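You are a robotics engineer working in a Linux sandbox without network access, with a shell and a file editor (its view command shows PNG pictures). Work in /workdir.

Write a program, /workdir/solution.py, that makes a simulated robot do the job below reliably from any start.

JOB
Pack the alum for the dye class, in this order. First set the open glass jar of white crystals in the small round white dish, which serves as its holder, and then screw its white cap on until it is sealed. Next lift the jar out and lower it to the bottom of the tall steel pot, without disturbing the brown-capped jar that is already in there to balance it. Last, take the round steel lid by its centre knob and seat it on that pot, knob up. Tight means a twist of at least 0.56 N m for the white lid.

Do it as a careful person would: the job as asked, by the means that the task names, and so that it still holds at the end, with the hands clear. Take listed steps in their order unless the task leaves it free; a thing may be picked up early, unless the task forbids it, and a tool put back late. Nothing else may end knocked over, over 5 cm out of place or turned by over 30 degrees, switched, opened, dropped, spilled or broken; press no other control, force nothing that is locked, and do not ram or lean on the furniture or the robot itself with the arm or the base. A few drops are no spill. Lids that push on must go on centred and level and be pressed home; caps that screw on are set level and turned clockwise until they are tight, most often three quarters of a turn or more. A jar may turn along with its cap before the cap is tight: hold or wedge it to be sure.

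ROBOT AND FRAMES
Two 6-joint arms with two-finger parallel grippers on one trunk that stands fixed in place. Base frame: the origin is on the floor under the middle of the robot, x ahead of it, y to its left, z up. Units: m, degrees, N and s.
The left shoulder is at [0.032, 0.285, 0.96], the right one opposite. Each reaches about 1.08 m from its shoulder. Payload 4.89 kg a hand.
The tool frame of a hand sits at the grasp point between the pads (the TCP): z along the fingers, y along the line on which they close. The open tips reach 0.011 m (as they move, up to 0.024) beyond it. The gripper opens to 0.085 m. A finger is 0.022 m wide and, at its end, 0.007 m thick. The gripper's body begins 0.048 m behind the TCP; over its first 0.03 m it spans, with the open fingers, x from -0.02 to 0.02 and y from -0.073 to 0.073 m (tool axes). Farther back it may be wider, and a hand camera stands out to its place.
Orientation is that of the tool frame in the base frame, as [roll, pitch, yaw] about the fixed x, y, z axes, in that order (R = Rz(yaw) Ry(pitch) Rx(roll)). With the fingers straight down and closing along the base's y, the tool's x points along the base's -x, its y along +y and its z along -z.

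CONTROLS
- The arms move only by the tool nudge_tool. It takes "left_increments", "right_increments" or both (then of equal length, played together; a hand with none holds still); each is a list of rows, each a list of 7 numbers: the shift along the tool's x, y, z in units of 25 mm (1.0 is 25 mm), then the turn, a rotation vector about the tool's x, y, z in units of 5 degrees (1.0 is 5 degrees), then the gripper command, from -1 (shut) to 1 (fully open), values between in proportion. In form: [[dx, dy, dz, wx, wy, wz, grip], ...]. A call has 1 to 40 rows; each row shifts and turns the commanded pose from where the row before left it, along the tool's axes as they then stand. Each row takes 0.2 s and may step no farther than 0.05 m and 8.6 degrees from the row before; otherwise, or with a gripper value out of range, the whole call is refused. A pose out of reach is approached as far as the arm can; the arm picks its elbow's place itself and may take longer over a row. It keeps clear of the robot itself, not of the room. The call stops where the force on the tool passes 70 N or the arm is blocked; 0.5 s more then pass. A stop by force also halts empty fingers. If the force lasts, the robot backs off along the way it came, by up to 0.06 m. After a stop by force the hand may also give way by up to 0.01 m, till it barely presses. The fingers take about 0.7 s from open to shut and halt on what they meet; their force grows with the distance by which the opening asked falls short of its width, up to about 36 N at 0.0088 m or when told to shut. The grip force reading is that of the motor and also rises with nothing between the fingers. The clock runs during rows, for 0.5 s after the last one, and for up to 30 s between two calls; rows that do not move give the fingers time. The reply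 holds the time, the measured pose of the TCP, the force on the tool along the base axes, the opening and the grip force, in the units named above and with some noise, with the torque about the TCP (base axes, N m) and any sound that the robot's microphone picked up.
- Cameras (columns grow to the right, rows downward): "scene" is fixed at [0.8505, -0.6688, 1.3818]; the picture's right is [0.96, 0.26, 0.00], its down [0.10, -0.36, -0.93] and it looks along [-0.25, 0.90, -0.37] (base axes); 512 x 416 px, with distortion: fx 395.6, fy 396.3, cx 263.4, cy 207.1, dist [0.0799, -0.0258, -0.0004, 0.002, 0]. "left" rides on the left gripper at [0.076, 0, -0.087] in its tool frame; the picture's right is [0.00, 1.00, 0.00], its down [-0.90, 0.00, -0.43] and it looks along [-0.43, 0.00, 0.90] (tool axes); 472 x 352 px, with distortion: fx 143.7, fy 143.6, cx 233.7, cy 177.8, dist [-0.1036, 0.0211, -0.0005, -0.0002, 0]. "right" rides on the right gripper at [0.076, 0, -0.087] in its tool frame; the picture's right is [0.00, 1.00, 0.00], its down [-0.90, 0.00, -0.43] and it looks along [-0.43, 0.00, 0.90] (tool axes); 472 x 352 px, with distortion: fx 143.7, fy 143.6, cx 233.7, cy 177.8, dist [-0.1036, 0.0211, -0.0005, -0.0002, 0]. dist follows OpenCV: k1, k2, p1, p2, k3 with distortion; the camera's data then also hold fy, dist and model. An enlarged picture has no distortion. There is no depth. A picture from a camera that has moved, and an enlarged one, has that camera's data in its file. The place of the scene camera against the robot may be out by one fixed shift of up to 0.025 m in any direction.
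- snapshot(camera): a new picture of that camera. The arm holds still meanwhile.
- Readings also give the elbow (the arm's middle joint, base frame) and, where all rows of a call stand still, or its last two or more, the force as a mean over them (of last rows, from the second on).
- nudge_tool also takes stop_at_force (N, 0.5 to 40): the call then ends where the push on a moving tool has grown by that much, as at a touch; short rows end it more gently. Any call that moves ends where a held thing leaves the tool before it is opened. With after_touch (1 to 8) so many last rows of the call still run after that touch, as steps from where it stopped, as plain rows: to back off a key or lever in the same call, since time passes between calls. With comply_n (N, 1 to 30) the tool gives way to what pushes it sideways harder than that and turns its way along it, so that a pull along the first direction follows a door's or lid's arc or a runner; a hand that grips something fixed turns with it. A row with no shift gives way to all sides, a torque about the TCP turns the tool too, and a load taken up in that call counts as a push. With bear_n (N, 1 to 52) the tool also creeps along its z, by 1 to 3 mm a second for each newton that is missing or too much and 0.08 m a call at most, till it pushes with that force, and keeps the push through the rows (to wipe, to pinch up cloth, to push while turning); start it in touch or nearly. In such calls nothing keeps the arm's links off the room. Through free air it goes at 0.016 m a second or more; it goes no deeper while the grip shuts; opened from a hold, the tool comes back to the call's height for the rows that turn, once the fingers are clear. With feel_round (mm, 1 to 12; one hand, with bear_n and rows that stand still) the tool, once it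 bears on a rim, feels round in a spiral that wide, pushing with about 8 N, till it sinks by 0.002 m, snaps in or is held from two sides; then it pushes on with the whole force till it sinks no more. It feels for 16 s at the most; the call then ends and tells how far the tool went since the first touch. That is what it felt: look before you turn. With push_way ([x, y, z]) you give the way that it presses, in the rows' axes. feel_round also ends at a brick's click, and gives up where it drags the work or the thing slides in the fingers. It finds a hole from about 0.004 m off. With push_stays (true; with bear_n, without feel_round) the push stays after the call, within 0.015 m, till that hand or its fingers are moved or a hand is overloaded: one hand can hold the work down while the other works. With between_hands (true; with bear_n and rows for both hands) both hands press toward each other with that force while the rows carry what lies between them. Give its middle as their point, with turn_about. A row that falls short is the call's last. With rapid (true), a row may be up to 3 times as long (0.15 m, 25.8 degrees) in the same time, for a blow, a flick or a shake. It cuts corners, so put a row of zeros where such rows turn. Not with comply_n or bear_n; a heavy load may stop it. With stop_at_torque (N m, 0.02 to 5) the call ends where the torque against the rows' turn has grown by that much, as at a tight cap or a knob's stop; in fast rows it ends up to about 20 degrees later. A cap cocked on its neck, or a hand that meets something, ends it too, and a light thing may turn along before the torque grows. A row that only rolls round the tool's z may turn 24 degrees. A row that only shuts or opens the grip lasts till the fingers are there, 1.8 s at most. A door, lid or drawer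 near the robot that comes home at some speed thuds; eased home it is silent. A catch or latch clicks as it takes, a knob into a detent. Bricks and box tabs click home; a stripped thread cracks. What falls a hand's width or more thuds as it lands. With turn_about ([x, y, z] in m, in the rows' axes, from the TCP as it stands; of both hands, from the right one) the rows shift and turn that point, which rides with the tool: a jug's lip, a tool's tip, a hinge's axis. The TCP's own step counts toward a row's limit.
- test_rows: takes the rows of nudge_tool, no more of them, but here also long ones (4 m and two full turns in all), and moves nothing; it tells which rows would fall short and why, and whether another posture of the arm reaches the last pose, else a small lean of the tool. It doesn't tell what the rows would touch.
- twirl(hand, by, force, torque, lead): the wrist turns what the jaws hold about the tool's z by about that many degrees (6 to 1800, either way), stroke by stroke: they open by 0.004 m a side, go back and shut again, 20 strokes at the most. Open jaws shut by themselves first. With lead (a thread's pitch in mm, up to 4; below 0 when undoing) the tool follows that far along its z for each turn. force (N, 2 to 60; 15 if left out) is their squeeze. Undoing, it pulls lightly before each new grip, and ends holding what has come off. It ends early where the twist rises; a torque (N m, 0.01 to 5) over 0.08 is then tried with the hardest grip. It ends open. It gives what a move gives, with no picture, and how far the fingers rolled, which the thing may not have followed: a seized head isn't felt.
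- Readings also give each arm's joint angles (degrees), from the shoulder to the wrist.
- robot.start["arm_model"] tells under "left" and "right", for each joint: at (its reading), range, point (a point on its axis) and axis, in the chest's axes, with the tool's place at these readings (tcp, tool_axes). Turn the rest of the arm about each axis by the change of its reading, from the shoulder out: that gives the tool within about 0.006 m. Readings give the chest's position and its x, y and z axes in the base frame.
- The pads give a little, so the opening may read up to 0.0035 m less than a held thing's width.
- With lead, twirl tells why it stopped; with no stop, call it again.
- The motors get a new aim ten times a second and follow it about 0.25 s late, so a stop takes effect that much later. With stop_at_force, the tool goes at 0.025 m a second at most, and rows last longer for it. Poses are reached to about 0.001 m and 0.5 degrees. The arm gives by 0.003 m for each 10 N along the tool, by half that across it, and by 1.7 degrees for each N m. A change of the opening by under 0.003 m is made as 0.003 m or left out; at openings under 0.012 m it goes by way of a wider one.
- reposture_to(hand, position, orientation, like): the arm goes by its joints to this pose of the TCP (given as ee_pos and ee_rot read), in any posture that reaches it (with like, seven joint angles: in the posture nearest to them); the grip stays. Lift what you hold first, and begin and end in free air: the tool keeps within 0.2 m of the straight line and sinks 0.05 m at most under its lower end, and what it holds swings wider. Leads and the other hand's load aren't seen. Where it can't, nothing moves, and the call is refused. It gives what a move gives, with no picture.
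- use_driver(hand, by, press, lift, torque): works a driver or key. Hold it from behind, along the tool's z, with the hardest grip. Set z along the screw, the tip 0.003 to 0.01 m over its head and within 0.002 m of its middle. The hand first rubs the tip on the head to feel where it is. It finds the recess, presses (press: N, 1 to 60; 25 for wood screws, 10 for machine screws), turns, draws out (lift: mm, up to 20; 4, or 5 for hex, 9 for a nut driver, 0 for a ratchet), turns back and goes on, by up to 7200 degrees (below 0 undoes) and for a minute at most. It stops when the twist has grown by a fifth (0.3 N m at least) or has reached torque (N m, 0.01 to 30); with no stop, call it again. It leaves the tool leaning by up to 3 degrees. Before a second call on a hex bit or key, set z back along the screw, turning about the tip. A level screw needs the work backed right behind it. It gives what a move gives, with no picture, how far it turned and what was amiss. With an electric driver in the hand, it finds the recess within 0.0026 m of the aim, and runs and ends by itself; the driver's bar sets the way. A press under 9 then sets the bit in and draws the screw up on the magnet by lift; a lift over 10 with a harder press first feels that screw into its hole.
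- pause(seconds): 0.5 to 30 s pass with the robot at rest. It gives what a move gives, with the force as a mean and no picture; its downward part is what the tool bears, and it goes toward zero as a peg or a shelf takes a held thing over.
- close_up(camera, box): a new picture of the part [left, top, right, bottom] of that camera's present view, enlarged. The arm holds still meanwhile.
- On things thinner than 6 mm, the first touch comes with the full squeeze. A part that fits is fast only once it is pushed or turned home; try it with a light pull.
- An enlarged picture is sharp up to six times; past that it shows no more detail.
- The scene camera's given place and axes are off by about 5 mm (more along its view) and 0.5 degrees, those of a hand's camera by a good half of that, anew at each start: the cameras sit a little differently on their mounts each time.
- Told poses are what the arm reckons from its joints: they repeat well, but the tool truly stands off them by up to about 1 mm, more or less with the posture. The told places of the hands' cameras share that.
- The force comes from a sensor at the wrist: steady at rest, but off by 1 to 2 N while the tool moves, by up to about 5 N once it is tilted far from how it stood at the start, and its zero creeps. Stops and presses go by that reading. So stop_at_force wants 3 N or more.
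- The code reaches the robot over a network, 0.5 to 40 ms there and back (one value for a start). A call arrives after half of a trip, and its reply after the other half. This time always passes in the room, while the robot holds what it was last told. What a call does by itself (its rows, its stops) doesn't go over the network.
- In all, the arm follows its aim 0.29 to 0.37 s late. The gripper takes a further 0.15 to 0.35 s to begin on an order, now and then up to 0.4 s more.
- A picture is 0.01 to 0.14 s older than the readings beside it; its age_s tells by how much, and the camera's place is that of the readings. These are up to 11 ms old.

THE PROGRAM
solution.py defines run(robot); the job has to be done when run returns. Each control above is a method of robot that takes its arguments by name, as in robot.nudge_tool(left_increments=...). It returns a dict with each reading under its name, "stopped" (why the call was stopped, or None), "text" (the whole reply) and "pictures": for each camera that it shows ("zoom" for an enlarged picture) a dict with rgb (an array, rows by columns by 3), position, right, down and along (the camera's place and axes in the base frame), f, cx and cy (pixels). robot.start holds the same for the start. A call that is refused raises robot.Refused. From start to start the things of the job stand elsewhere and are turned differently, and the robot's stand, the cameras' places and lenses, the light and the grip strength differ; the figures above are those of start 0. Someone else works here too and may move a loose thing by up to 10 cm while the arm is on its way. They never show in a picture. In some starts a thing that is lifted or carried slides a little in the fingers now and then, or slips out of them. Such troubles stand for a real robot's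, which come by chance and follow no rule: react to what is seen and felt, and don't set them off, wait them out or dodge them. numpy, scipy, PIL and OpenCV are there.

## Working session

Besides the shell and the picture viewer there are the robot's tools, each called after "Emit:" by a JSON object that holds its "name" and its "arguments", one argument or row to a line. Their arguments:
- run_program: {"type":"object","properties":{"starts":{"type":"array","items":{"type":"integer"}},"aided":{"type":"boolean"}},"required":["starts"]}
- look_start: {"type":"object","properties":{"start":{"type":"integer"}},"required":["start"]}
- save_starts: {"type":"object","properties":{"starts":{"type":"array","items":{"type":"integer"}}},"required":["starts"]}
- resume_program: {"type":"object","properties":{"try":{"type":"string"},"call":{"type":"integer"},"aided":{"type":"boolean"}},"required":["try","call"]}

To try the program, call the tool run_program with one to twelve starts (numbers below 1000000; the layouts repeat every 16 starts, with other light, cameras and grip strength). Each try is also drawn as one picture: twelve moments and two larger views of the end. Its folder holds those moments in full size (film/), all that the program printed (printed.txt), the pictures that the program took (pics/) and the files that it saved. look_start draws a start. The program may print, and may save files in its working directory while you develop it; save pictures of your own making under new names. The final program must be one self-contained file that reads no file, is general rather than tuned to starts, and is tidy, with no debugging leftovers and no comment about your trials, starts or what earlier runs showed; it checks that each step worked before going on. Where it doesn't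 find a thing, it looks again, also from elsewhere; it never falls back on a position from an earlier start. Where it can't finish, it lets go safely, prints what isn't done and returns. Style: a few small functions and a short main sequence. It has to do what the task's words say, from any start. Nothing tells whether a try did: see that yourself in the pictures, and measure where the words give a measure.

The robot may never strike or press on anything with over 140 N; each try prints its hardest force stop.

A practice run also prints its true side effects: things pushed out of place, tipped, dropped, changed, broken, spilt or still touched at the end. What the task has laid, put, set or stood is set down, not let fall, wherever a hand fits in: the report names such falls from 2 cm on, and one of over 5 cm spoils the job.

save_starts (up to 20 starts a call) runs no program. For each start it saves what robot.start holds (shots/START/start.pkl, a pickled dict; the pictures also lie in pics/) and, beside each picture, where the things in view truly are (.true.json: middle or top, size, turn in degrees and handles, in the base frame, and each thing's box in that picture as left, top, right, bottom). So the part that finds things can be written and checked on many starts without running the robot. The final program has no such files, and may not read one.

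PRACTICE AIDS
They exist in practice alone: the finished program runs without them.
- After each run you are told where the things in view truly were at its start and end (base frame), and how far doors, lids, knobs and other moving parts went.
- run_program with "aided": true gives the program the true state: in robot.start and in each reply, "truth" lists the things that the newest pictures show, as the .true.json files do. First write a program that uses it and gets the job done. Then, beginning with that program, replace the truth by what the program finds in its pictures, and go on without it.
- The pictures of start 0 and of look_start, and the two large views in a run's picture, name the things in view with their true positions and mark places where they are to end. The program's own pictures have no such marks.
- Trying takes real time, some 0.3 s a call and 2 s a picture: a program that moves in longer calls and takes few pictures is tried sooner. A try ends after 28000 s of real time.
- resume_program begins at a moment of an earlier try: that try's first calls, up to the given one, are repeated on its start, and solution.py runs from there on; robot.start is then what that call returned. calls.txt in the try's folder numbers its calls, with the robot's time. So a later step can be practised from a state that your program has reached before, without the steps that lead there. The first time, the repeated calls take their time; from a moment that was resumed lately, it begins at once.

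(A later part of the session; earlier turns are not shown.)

View /workdir/pics/m1.png

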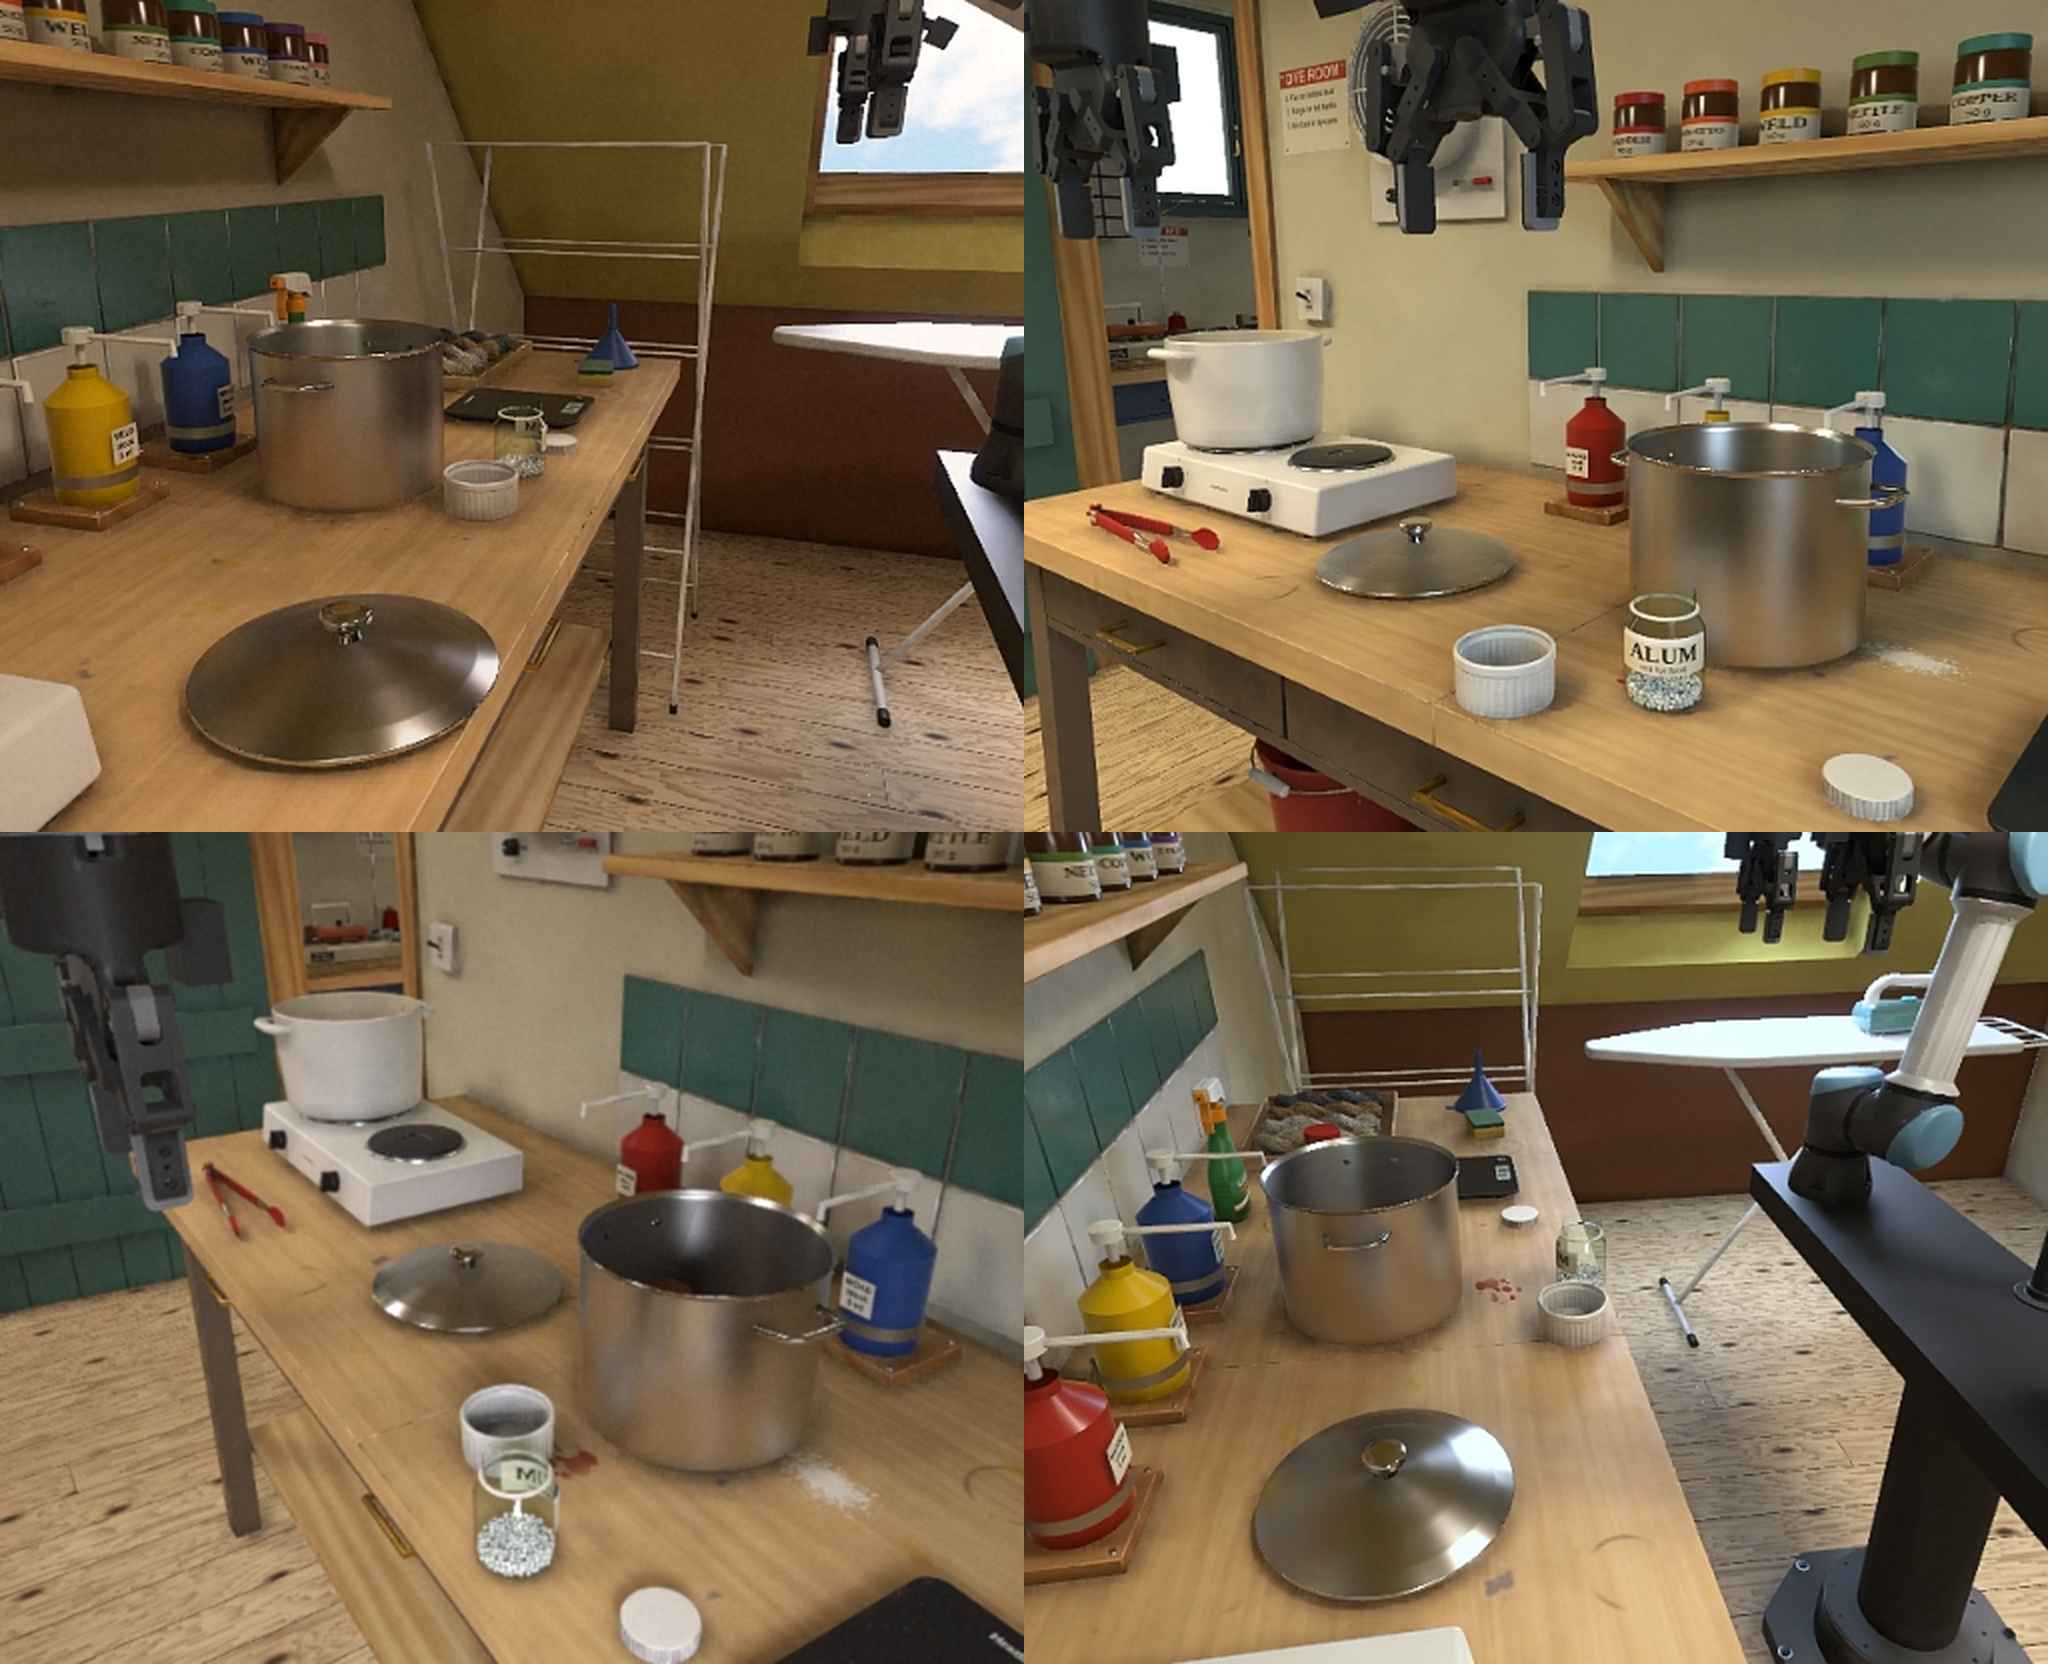

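View /workdir/pics/m2.png

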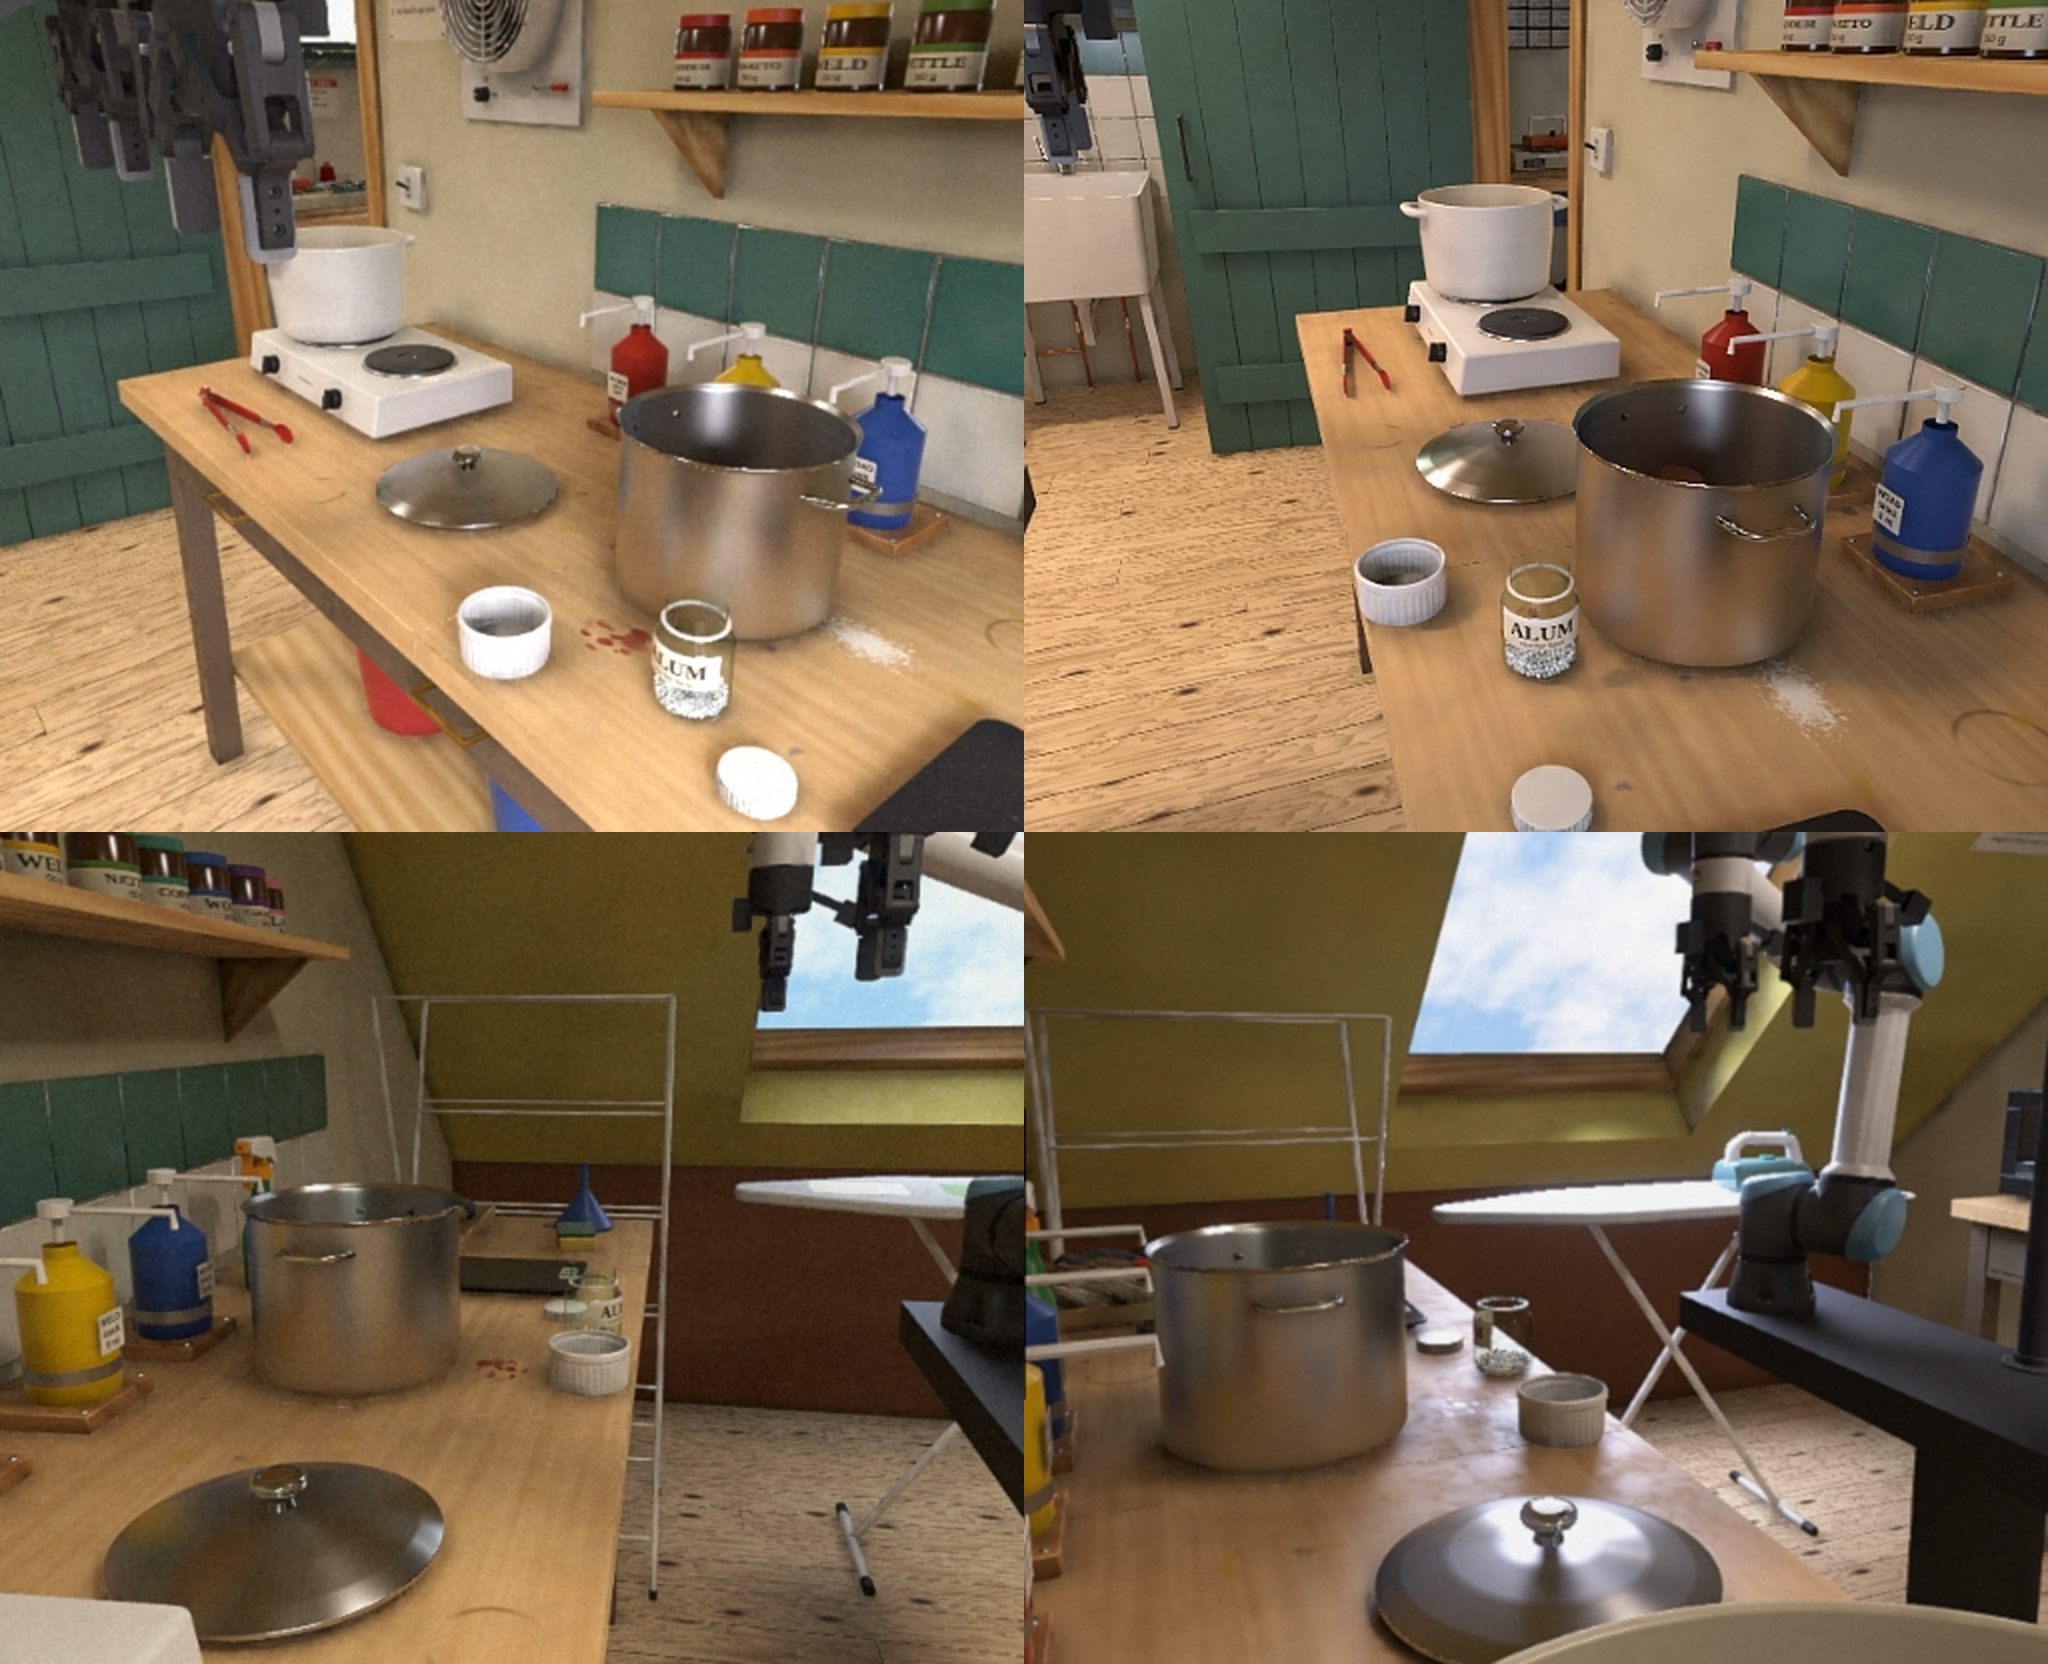

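```bash
mkdir -p /workdir/dev; cd /workdir/dev; cat > kin.py <<'E'
import numpy as np, pickle
from scipy.spatial.transform import Rotation as Rot
from scipy.optimize import least_squares
D=pickle.load(open('/workdir/shots/0/start.pkl','rb'))
M=D['arm_model']
def fk(h,q,pts=False):
    m=M[h]; R=np.eye(3); t=np.array([0,0,0.96]); P=[]
    for i in range(7):
        a=np.array(m['axis'][i]); p=np.array(m['point'][i])
        P.append(R@p+t)
        if not a.any(): continue
        Ri=Rot.from_rotvec(a/np.linalg.norm(a)*np.radians(q[i]-m['at'][i])).as_matrix()
        t=t+R@(p-Ri@p); R=R@Ri
    out=R@np.array(m['tcp'])+t, R@np.array(m['tool_axes']).T
    return out+(np.array(P),) if pts else out
def ik(h,p,R,q0=None):
    m=M[h]; q0=np.array(m['at'] if q0 is None else q0,float); idx=[0,1,3,4,5,6]
    def f(x):
        q=np.zeros(7); q[idx]=x
        a,b=fk(h,q); return np.r_[(a-p)*1000, Rot.from_matrix(b@R.T).as_rotvec()*300]
    r=least_squares(f,q0[idx]); q=np.zeros(7); q[idx]=r.x
    return q,np.linalg.norm(r.fun)
def pose(az,tilt,roll=0):
    R0=np.diag([-1.,1,-1])
    return Rot.from_euler('z',az,degrees=True).as_matrix()@Rot.from_euler('y',-tilt,degrees=True).as_matrix()@R0@Rot.from_euler('z',roll,degrees=True).as_matrix()
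if __name__=='__main__':
    np.set_printoptions(precision=1,suppress=True)
    for h,sy in (('left',.42),('right',-.42)):
      for P in [(0.937,0.02),(0.887,0.02),(0.887,0.07),(0.887,-0.13),(0.937,-0.08),(0.88,-0.03)]:
        for z in (0.955,1.11,1.17):
            az=np.degrees(np.arctan2(P[1]-sy,P[0]-.06)); r=np.hypot(P[1]-sy,P[0]-.06)
            az+=np.sign(sy)*np.degrees(np.arcsin(.134/r))
            for t in range(0,70,5):
                q,e=ik(h,np.array([*P,z]),pose(az,t))
                if e<.5 and q[3]>8: break
            print(h,P,z,'az',round(az),'tilt',t,q,round(e,1))
E
python3 kin.py
```

```text
left (0.937, 0.02) 0.955 az -17 tilt 20 [ 16.5  65.2   0.   23.3 108.5  90.   -0. ] 0.0
left (0.937, 0.02) 1.11 az -17 tilt 30 [ 16.5  59.5   0.   16.5 106.1  90.   -0. ] 0.0
left (0.937, 0.02) 1.17 az -17 tilt 35 [ 16.5  59.2   0.   10.9 105.1  90.   -0. ] 0.0
left (0.887, 0.02) 0.955 az -17 tilt 10 [17.4 62.4  0.  24.7 97.2 90.  -0. ] 0.0
left (0.887, 0.02) 1.11 az -17 tilt 20 [17.4 56.9  0.  16.5 93.5 90.  -0. ] 0.0
left (0.887, 0.02) 1.17 az -17 tilt 25 [17.4 56.7  0.  10.1 91.9 90.  -0. ] 0.0
left (0.887, 0.07) 0.955 az -14 tilt 5 [14.4 62.3  0.  23.3 90.6 90.  -0. ] 0.0
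left (0.887, 0.07) 1.11 az -14 tilt 15 [14.4 57.7  0.  12.9 85.6 90.  -0. ] 0.0
left (0.887, 0.07) 1.17 az -14 tilt 25 [14.4 48.3  0.  26.4 99.6 90.  -0. ] 0.0
left (0.887, -0.13) 0.955 az -26 tilt 25 [ 25.9  70.3   0.   15.4 110.7  90.   -0. ] 0.0
left (0.887, -0.13) 1.11 az -26 tilt 40 [ 25.9  58.7   0.   23.9 122.6  90.   -0. ] 0.0
left (0.887, -0.13) 1.17 az -26 tilt 45 [ 25.9  57.7   0.   20.1 122.8  90.   -0. ] 0.0
left (0.937, -0.08) 0.955 az -22 tilt 30 [ 22.1  70.7   0.   17.2 117.9  90.   -0. ] 0.0
left (0.937, -0.08) 1.11 az -22 tilt 40 [ 22.1  66.5   0.    8.5 115.   90.   -0. ] 0.0
left (0.937, -0.08) 1.17 az -22 tilt 50 [ 22.1  59.3   0.   20.1 129.4  90.   -0. ] 0.0
left (0.88, -0.03) 0.955 az -21 tilt 10 [20.5 70.2  0.   9.3 89.4 90.  -0. ] 0.0
left (0.88, -0.03) 1.11 az -21 tilt 25 [ 20.5  55.5   0.   21.7 102.2  90.   -0. ] 0.0
left (0.88, -0.03) 1.17 az -21 tilt 30 [ 20.5  54.4   0.   17.4 101.8  90.   -0. ] 0.0
right (0.937, 0.02) 0.955 az 19 tilt 25 [ 18.8  65.6   0.   24.8 115.5  90.   -0. ] 0.0
right (0.937, 0.02) 1.11 az 19 tilt 35 [ 18.8  59.7   0.   19.1 113.8  90.   -0. ] 0.0
right (0.937, 0.02) 1.17 az 19 tilt 40 [ 18.8  59.    0.   14.4 113.4  90.   -0. ] 0.0
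right (0.887, 0.02) 0.955 az 20 tilt 15 [ 19.8  62.2   0.   27.1 104.3  90.   -0. ] 0.0
right (0.887, 0.02) 1.11 az 20 tilt 25 [ 19.8  56.1   0.   20.6 101.7  90.   -0. ] 0.0
right (0.887, 0.02) 1.17 az 20 tilt 30 [ 19.8  55.1   0.   16.1 101.2  90.   -0. ] 0.0
right (0.887, 0.07) 0.955 az 23 tilt 20 [ 22.6  64.4   0.   25.  109.3  90.   -0. ] 0.0
right (0.887, 0.07) 1.11 az 23 tilt 30 [ 22.6  58.4   0.   18.7 107.1  90.   -0. ] 0.0
right (0.887, 0.07) 1.17 az 23 tilt 35 [ 22.6  57.7   0.   13.9 106.6  90.   -0. ] 0.0
right (0.887, -0.13) 0.955 az 11 tilt 0 [10.5 62.2  0.  22.  84.3 90.  -0. ] 0.0
right (0.887, -0.13) 1.11 az 11 tilt 10 [10.5 59.1  0.   8.  77.1 90.  -0. ] 0.0
right (0.887, -0.13) 1.17 az 11 tilt 20 [10.5 48.   0.  24.3 92.3 90.  -0. ] 0.0
right (0.937, -0.08) 0.955 az 13 tilt 15 [ 13.   63.4   0.   24.7 103.1  90.   -0. ] 0.0
right (0.937, -0.08) 1.11 az 13 tilt 25 [ 13.   57.6   0.   17.6 100.3  90.   -0. ] 0.0
right (0.937, -0.08) 1.17 az 13 tilt 30 [13.  57.1  0.  12.2 99.3 90.  -0. ] 0.0
right (0.88, -0.03) 0.955 az 17 tilt 5 [17.  66.5  0.  15.  86.5 90.  -0. ] 0.0
right (0.88, -0.03) 1.11 az 17 tilt 20 [17.  52.9  0.  24.2 97.1 90.  -0. ] 0.0
right (0.88, -0.03) 1.17 az 17 tilt 25 [17.  51.6  0.  20.1 96.7 90.  -0. ] 0.0
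```

```bash
cd /workdir; cat > dev/base0.py <<'E'
import numpy as np, pickle
from scipy.spatial.transform import Rotation as Rot

def pose(az,tilt,roll=0):
    return Rot.from_euler('ZY',[az,-tilt],degrees=True).as_matrix()@np.diag([-1.,1,-1])@Rot.from_euler('z',roll,degrees=True).as_matrix()
def heading(hand,P):
    sy=.42 if hand=='left' else -.42
    r=np.hypot(P[1]-sy,P[0]-.06)
    return np.degrees(np.arctan2(P[1]-sy,P[0]-.06)+np.sign(sy)*np.arcsin(.134/r))
class B:
    def __init__(s,robot):
        s.r=robot; s.last=robot.start; s.grip={'left':1.,'right':1.}; s.n=0; s.log=[]
    def call(s,name,**k):
        s.last=getattr(s.r,name)(**k); return s.last
    def tcp(s,h):
        return np.array(s.last[h+'_ee_pos']),Rot.from_euler('xyz',s.last[h+'_ee_rot'],degrees=True).as_matrix()
    def rows(s,h,p1,R1=None,step=.04,turn=8.):
        p,R=s.tcp(h); R1=R if R1 is None else R1
        w=Rot.from_matrix(R.T@R1).as_rotvec(); d=np.array(p1)-p
        n=int(max(1,np.ceil(np.linalg.norm(d)/step),np.ceil(np.degrees(np.linalg.norm(w))/turn)))
        out=[]
        for i in range(n):
            Ri=R@Rot.from_rotvec(w*i/n).as_matrix()
            out.append([*map(float,Ri.T@d/n/.025),*map(float,np.degrees(w)/n/5),s.grip[h]])
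        return out
    def move(s,h,p1,R1=None,step=.04,turn=8.,**k):
        rows=s.rows(h,p1,R1,step,turn)
        r=s.call('nudge_tool',**{h+'_increments':rows},**k)
        p,R=s.tcp(h)
        print('move',h,np.round(p1,4),'err',np.round((p-p1)*1000,1),'rot',None if R1 is None else round(np.degrees(Rot.from_matrix(R.T@R1).magnitude()),2),r['stopped'],'F',r[h+'_contact_force'],'T',r[h+'_wrist_torque'],'w',r[h+'_gripper_width'],'q',r[h+'_joint angles'],list(r.get('pictures',{})),r['time_s'])
        return r
    def fingers(s,h,g,n=1):
        s.grip[h]=g
        r=s.call('nudge_tool',**{h+'_increments':[[0,0,0,0,0,0,g]]*n})
        print('fingers',h,g,r['stopped'],r[h+'_ee_pos'],'F',r[h+'_contact_force'],'T',r[h+'_wrist_torque'],'w',r[h+'_gripper_width'],r[h+'_finger_force'],r['time_s'])
        return r
    def snap(s,c):
        r=s.r.snapshot(camera=c); s.log.append((c,r)); return r
    def zoom(s,c,box):
        r=s.r.close_up(camera=c,box=[int(b) for b in box]); s.log.append((c,r)); return r
    def save(s):
        pickle.dump(s.log,open('log.pkl','wb'))
def project(pic,P):
    d=np.atleast_2d(P)-np.array(pic['position']); z=d@np.array(pic['along'])
    x=d@np.array(pic['right'])/z; y=d@np.array(pic['down'])/z
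    k=pic.get('dist',[0]*5); r2=x*x+y*y; g=1+k[0]*r2+k[1]*r2*r2+k[4]*r2**3
    return np.stack([pic['f']*(x*g+2*k[2]*x*y+k[3]*(r2+2*x*x))+pic['cx'],pic.get('fy',pic['f'])*(y*g+k[2]*(r2+2*y*y)+2*k[3]*x*y)+pic['cy']],-1)
E
cat dev/base0.py > solution.py; cat >> solution.py <<'E'
def run(robot):
    b=B(robot)
    T={t['name']:np.array(t.get('centre',t.get('top'))) for t in robot.start['truth']}
    print(robot.start['truth'])
    jar,dish,pot,lid=[T[k] for k in ('alum jar','weighing dish','mordant pot','stock pot lid')]
    sc=robot.start['pictures']['scene']
    for P,h in ((jar,40),(dish+[0,0,.02],40),(lid,60)):
        u,v=project(sc,P)[0]; r=b.zoom('scene',[max(0,u-h),max(0,v-h),min(511,u+h),min(415,v+h)])
    print(r['text']); print({k:v for k,v in r['pictures']['zoom'].items() if k!='rgb'},r['pictures']['zoom']['rgb'].shape)
    r=b.move('left',[.55,.45,1.25],pose(0,0)); print(r['text'])
    r=b.move('right',[.70,-.13,1.17],pose(0,0))
    r=b.snap('right'); print(r['text'])
    r=b.zoom('right',[116,20,352,196]); print({k:v for k,v in r['pictures']['zoom'].items() if k!='rgb'},r['pictures']['zoom']['rgb'].shape)
    r=b.move('right',[jar[0],jar[1],1.03],pose(0,0))
    b.snap('right'); b.zoom('right',[156,110,312,226])
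    r=b.move('right',[dish[0],dish[1],1.03],pose(0,0))
    b.snap('right'); b.zoom('right',[156,110,312,226])
    r=b.move('right',[.7,-.1,1.2],pose(0,0))
    r=b.move('right',[pot[0],pot[1],1.17],pose(heading('right',pot),35))
    b.snap('right')
    r=b.move('right',[pot[0],pot[1],1.17],pose(heading('right',pot),35,90))
    b.snap('right')
    r=b.move('right',[pot[0],pot[1],1.17],pose(heading('right',pot),35,165))
    b.snap('right'); b.snap('scene')
    r=b.move('left',[lid[0],lid[1],1.1],pose(0,10))
    b.snap('left')
    b.save()
E
```

```text
(no output)
```

Emit:
{"name": "run_program", "arguments": {
  "starts": [0],
  "aided": true
}}

```text
start 0: the program ran to its end; ended at 20 s after 23 calls; force stops 0; side effects: none; picture: runs/002_start0/film.png
truly, at the start (base frame, m): alum jar middle [0.619, -0.065, 0.909], turned 104.0 degrees; weighing dish top [0.687, 0.059, 0.868], turned 27.0 degrees; mordant pot middle [0.887, 0.02, 0.956], turned -91.0 degrees; stock pot lid middle [0.746, 0.407, 0.89], turned -71.0 degrees
truly, at the end (base frame, m): alum jar middle [0.619, -0.065, 0.909], turned 104.0 degrees; weighing dish top [0.687, 0.059, 0.868], turned 27.0 degrees; mordant pot middle [0.887, 0.02, 0.956], turned -91.0 degrees; stock pot lid middle [0.746, 0.407, 0.89], turned -71.0 degrees; brown lid middle [0.892, 0.079, 0.959], turned -91.0 degrees; woad dye bottle pump middle [1.106, -0.01, 1.065], slid to -0.0 (shut 0.0, open 0.013); oak gall jar middle [0.892, 0.079, 0.914], turned -91.0 degrees; weld dye bottle pump middle [1.106, 0.19, 1.065], slid to -0.0 (shut 0.0, open 0.013); weighing dish middle [0.687, 0.059, 0.883], turned 27.0 degrees; madder dye bottle pump middle [1.106, 0.39, 1.065], slid to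 -0.0 (shut 0.0, open 0.013); right hot plate heat dial middle [0.774, 0.715, 0.903], turned to 210.0 degrees (shut 210.0, open 0.0); small spray bottle trigger middle [1.13, -0.24, 1.04], turned to -0.0 degrees (shut 0.0, open 20.0); annatto dye jar middle [1.156, 0.225, 1.405], turned -90.0 degrees; white lid middle [0.67, -0.19, 0.867], turned -90.0 degrees; small spray bottle middle [1.13, -0.27, 0.972], turned -90.0 degrees
truly, parts that move: woad dye bottle pump slides from 0 (shut) to 13 (open) mm: -0 at the start, -0 to -0 on the way, -0 at the end; kitchen scale tare button slides from 0 (shut) to 2 (open) mm: -0 at the start, -0 to -0 on the way, -0 at the end; dye bench second drawer slides from 0 (shut) to 340 (open) mm: 0 at the start, 0 to 0 on the way, 0 at the end; weld dye bottle pump slides from 0 (shut) to 13 (open) mm: -0 at the start, -0 to -0 on the way, -0 at the end; small spray bottle trigger turns from 0 (shut) to 20 (open) degrees: -0 at the start, -0 to -0 on the way, -0 at the end; madder dye bottle pump slides from 0 (shut) to 13 (open) mm: -0 at the start, -0 to -0 on the way, -0 at the end; right hot plate heat dial turns from 210 (shut) to 0 (open) degrees: 210 at the start, 210 to 210 on the way, 210 at the end
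 -0.4, -0.3] T [0.08, -0.05, -0.01] w 0.0851 q [-19.4, -0.6, 0.0, 74.7, 74.0, 89.9, -19.4] [] 2.2
time_s: 2.2
left_ee_pos: [0.5502, 0.4499, 1.2503]
left_ee_rot: [-179.8, -0.1, -180.0]
left_contact_force: [-0.2, -0.4, -0.3]
left_wrist_torque: [0.08, -0.05, -0.01]
left_gripper_width: 0.0851
left_finger_force: 0.1
left_joint angles: [-19.4, -0.6, 0.0, 74.7, 74.0, 89.9, -19.4]
left_elbow: [0.0579, 0.412, 1.3849]
right_ee_pos: [0.3608, -0.1431, 1.266]
right_ee_rot: [-180.0, 0.0, -180.0]
right_contact_force: [0.6, 0.4, 0.3]
right_wrist_torque: [-0.05, 0.08, 0.01]
right_gripper_width: 0.0851
right_finger_force: 0.0
right_joint angles: [23.5, -11.3, 0.0, 81.7, 70.4, 90.0, 23.5]
right_elbow: [-0.0189, -0.4471, 1.3771]
left joints allow a turn about the tool's z of: [150.0, -190.0]
chest position: [-0.0001, -0.0001, 0.96]
chest axes: [[1.0, 0.0, 0.0], [0.0, 1.0, 0.0], [0.0, 0.0, 1.0]]
move right [ 0.7  -0.13  1.17] err [-0.1  0.6 -0.2] rot 0.1 None F [0.6, 0.7, 0.2] T [-0.1, 0.06, 0.02] w 0.0851 q [13.4, 29.1, 0.0, 49.1, 78.1, 90.0, 13.4] [] 4.7
taken
{'position': array([ 0.6248, -0.1299,  1.2566]), 'right': array([-4.e-04,  1.e+00, -4.e-04]), 'down': array([9.031e-01, 6.000e-04, 4.293e-01]), 'along': array([ 4.293e-01, -3.000e-04, -9.031e-01]), 'f': 251.3, 'cx': 235.1, 'cy': 315.9, 'age_s': 0.048} (351, 472, 3)
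move right [ 0.619 -0.065  1.03 ] err [-0.4  0.3 -0.3] rot 0.1 None F [0.1, 0.0, 0.2] T [-0.01, -0.01, 0.01] w 0.0851 q [20.8, 22.8, 0.0, 79.0, 101.8, 90.1, 20.8] [] 6.5
move right [0.687 0.059 1.03 ] err [ 0.2  0.  -0.1] rot 0.22 None F [-0.4, 0.3, -0.4] T [-0.03, -0.07, 0.01] w 0.0851 q [27.6, 42.4, 0.0, 47.9, 90.1, 90.1, 27.6] [] 8.0
move right [ 0.7 -0.1  1.2] err [ 0.  -1.1 -0.4] rot 0.3 None F [0.7, 0.3, -0.1] T [-0.06, 0.09, -0.01] w 0.0851 q [15.6, 32.6, 0.0, 39.0, 71.9, 89.8, 15.6] [] 9.9
move right [0.887 0.02  1.17 ] err [-0.9  0.5  0.7] rot 0.09 None F [1.9, 0.6, 1.2] T [-0.1, 0.27, 0.08] w 0.0851 q [19.8, 49.0, 0.0, 30.3, 114.3, 90.1, 0.1] [] 11.8
move right [0.887 0.02  1.17 ] err [ 0.8 -0.8 -0.3] rot 0.15 None F [1.8, 0.9, 1.5] T [-0.16, 0.28, 0.06] w 0.0851 q [19.7, 49.2, 0.0, 30.0, 114.1, 89.9, 89.8] [] 14.9
move right [0.887 0.02  1.17 ] err [ 0.3  0.5 -0.4] rot 0.18 None F [2.0, 1.2, 0.8] T [-0.17, 0.27, 0.03] w 0.0851 q [19.8, 49.1, 0.0, 30.4, 114.6, 90.0, 165.1] [] 17.7
move left [0.746 0.407 1.1  ] err [ 0.4 -0.3  0.2] rot 0.22 None F [-0.3, -0.1, 0.4] T [0.02, -0.04, 0.0] w 0.0851 q [-10.8, 19.6, 0.0, 76.1, 105.3, 88.2, -10.6] [] 19.8
```

```bash
cd /workdir; ls -R runs/002_start0 | head -80; cat runs/002_start0/calls.txt; head -c 2500 runs/002_start0/printed.txt
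cat > dev/mont.py <<'E'
import sys
from PIL import Image
def mont(files,out,cols=3,W=660):
    ims=[Image.open(f).convert('RGB') if isinstance(f,str) else Image.fromarray(f) for f in files]
    ims=[i.resize((W,int(i.height*W/i.width)),Image.LANCZOS) for i in ims]
    H=max(i.height for i in ims); rows=(len(ims)+cols-1)//cols
    m=Image.new('RGB',(W*cols,H*rows))
    for k,i in enumerate(ims): m.paste(i,((k%cols)*W,(k//cols)*H))
    m.save(out)
if __name__=='__main__': mont(sys.argv[4:],sys.argv[1],int(sys.argv[2]),int(sys.argv[3]))
E
python3 dev/mont.py pics/a.png 3 660 $(ls runs/002_start0/pics/*.png | grep -v 000_)
```

```text
runs/002_start0:
calls.txt
film
film.png
log.pkl
pics
printed.txt
solution.py

runs/002_start0/film:
00_0s.png
01_0s.png
02_6s.png
03_6s.png
04_12s.png
05_12s.png
06_18s.png
07_18s.png
08_18s.png
09_18s.png
10_20s.png
11_20s.png

runs/002_start0/pics:
000_left.json
000_left.png
000_right.json
000_right.png
000_scene.json
000_scene.png
001_zoom.json
001_zoom.png
002_zoom.json
002_zoom.png
003_zoom.json
003_zoom.png
006_right.json
006_right.png
007_zoom.json
007_zoom.png
010_right.json
010_right.png
011_zoom.json
011_zoom.png
013_right.json
013_right.png
014_zoom.json
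014_zoom.png
018_right.json
018_right.png
020_right.json
020_right.png
023_right.json
023_right.png
024_scene.json
024_scene.png
026_left.json
026_left.png
1 0.1 s close_up
2 0.1 s close_up
3 0.1 s close_up
4 2.2 s nudge_tool
5 4.7 s nudge_tool
6 4.7 s snapshot
7 4.8 s close_up
8 6.5 s nudge_tool
9 6.5 s snapshot
10 6.5 s close_up
11 8.0 s nudge_tool
12 8.0 s snapshot
13 8.1 s close_up
14 9.9 s nudge_tool
15 11.8 s nudge_tool
16 11.8 s snapshot
17 14.9 s nudge_tool
18 15.0 s snapshot
19 17.7 s nudge_tool
20 17.7 s snapshot
21 17.7 s snapshot
22 19.8 s nudge_tool
23 19.8 s snapshot
[{'name': 'alum jar', 'centre': [0.619, -0.065, 0.909], 'size': [0.07, 0.07, 0.098], 'yaw': 104.0, 'tilt': 0, 'foot_top_z': [0.86, 0.958]}, {'name': 'weighing dish', 'top': [0.687, 0.059, 0.868], 'size': [0.058, 0.058], 'yaw': 27.0}, {'name': 'mordant pot', 'centre': [0.887, 0.02, 0.956], 'size': [0.308, 0.243, 0.191], 'yaw': -91.0, 'tilt': 0, 'foot_top_z': [0.86, 1.051], 'handles': [[0.885, -0.13, 1.021], [0.89, 0.17, 1.021]]}, {'name': 'stock pot lid', 'centre': [0.746, 0.407, 0.89], 'size': [0.245, 0.245, 0.06], 'yaw': -71.0, 'tilt': 0, 'foot_top_z': [0.86, 0.92], 'handles': [[0.746, 0.407, 0.914]]}]
3.48 times; it has an f, cx and cy of its own
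{'position': array([ 0.8505, -0.6688,  1.3818]), 'right': array([0.9644, 0.2646, 0.    ]), 'down': array([ 0.0977, -0.3561, -0.9293]), 'along': array([-0.2459,  0.8962, -0.3692]), 'f': 1377.0, 'cx': 43.5, 'cy': 135.7, 'age_s': 0.106} (416, 512, 3)
move left [0.55 0.45 1.25] err [ 0.2 -0.1  0.3] rot 0.22 None F [-0.2, -0.4, -0.3] T [0.08, -0.05, -0.01] w 0.0851 q [-19.4, -0.6, 0.0, 74.7, 74.0, 89.9, -19.4] [] 2.2
time_s: 2.2
left_ee_pos: [0.5502, 0.4499, 1.2503]
left_ee_rot: [-179.8, -0.1, -180.0]
left_contact_force: [-0.2, -0.4, -0.3]
left_wrist_torque: [0.08, -0.05, -0.01]
left_gripper_width: 0.0851
left_finger_force: 0.1
left_joint angles: [-19.4, -0.6, 0.0, 74.7, 74.0, 89.9, -19.4]
left_elbow: [0.0579, 0.412, 1.3849]
right_ee_pos: [0.3608, -0.1431, 1.266]
right_ee_rot: [-180.0, 0.0, -180.0]
right_contact_force: [0.6, 0.4, 0.3]
right_wrist_torque: [-0.05, 0.08, 0.01]
right_gripper_width: 0.0851
right_finger_force: 0.0
right_joint angles: [23.5, -11.3, 0.0, 81.7, 70.4, 90.0, 23.5]
right_elbow: [-0.0189, -0.4471, 1.3771]
left joints allow a turn about the tool's z of: [150.0, -190.0]
chest position: [-0.0001, -0.0001, 0.96]
chest axes: [[1.0, 0.0, 0.0], [0.0, 1.0, 0.0], [0.0, 0.0, 1.0]]
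move right [ 0.7  -0.13  1.17] err [-0.1  0.6 -0.2] rot 0.1 None F [0.6, 0.7, 0.2] T [-0.1, 0.06, 0.02] w 0.0851 q [13.4, 29.1, 0.0, 49.1, 78.1, 90.0, 13.4] [] 4.7
taken
{'position': array([ 0.6248, -0.1299,  1.2566]), 'right': array([-4.e-04,  1.e+00, -4.e-04]), 'down': array([9.031e-01, 6.000e-04, 4.293e-01]), 'along': array([ 4.293e-01, -3.000e-04, -9.031e-01]), 'f': 251.3, 'cx': 235.1, 'cy': 315.9, 'age_s': 0.048} (351, 472, 3)
move right [ 0.619 -0.065  1.03 ] err [-0.4  0.3 -0.3] rot 0.1 None F [0.1, 0.0, 0.2] T [-0.01, -0.01, 0.01] w 0.0851 q [20.8, 22.8, 0.0, 79.0, 101.8, 90.1, 20.8] [] 6.5
move right [0.687 0.059 1.03 ] 
```

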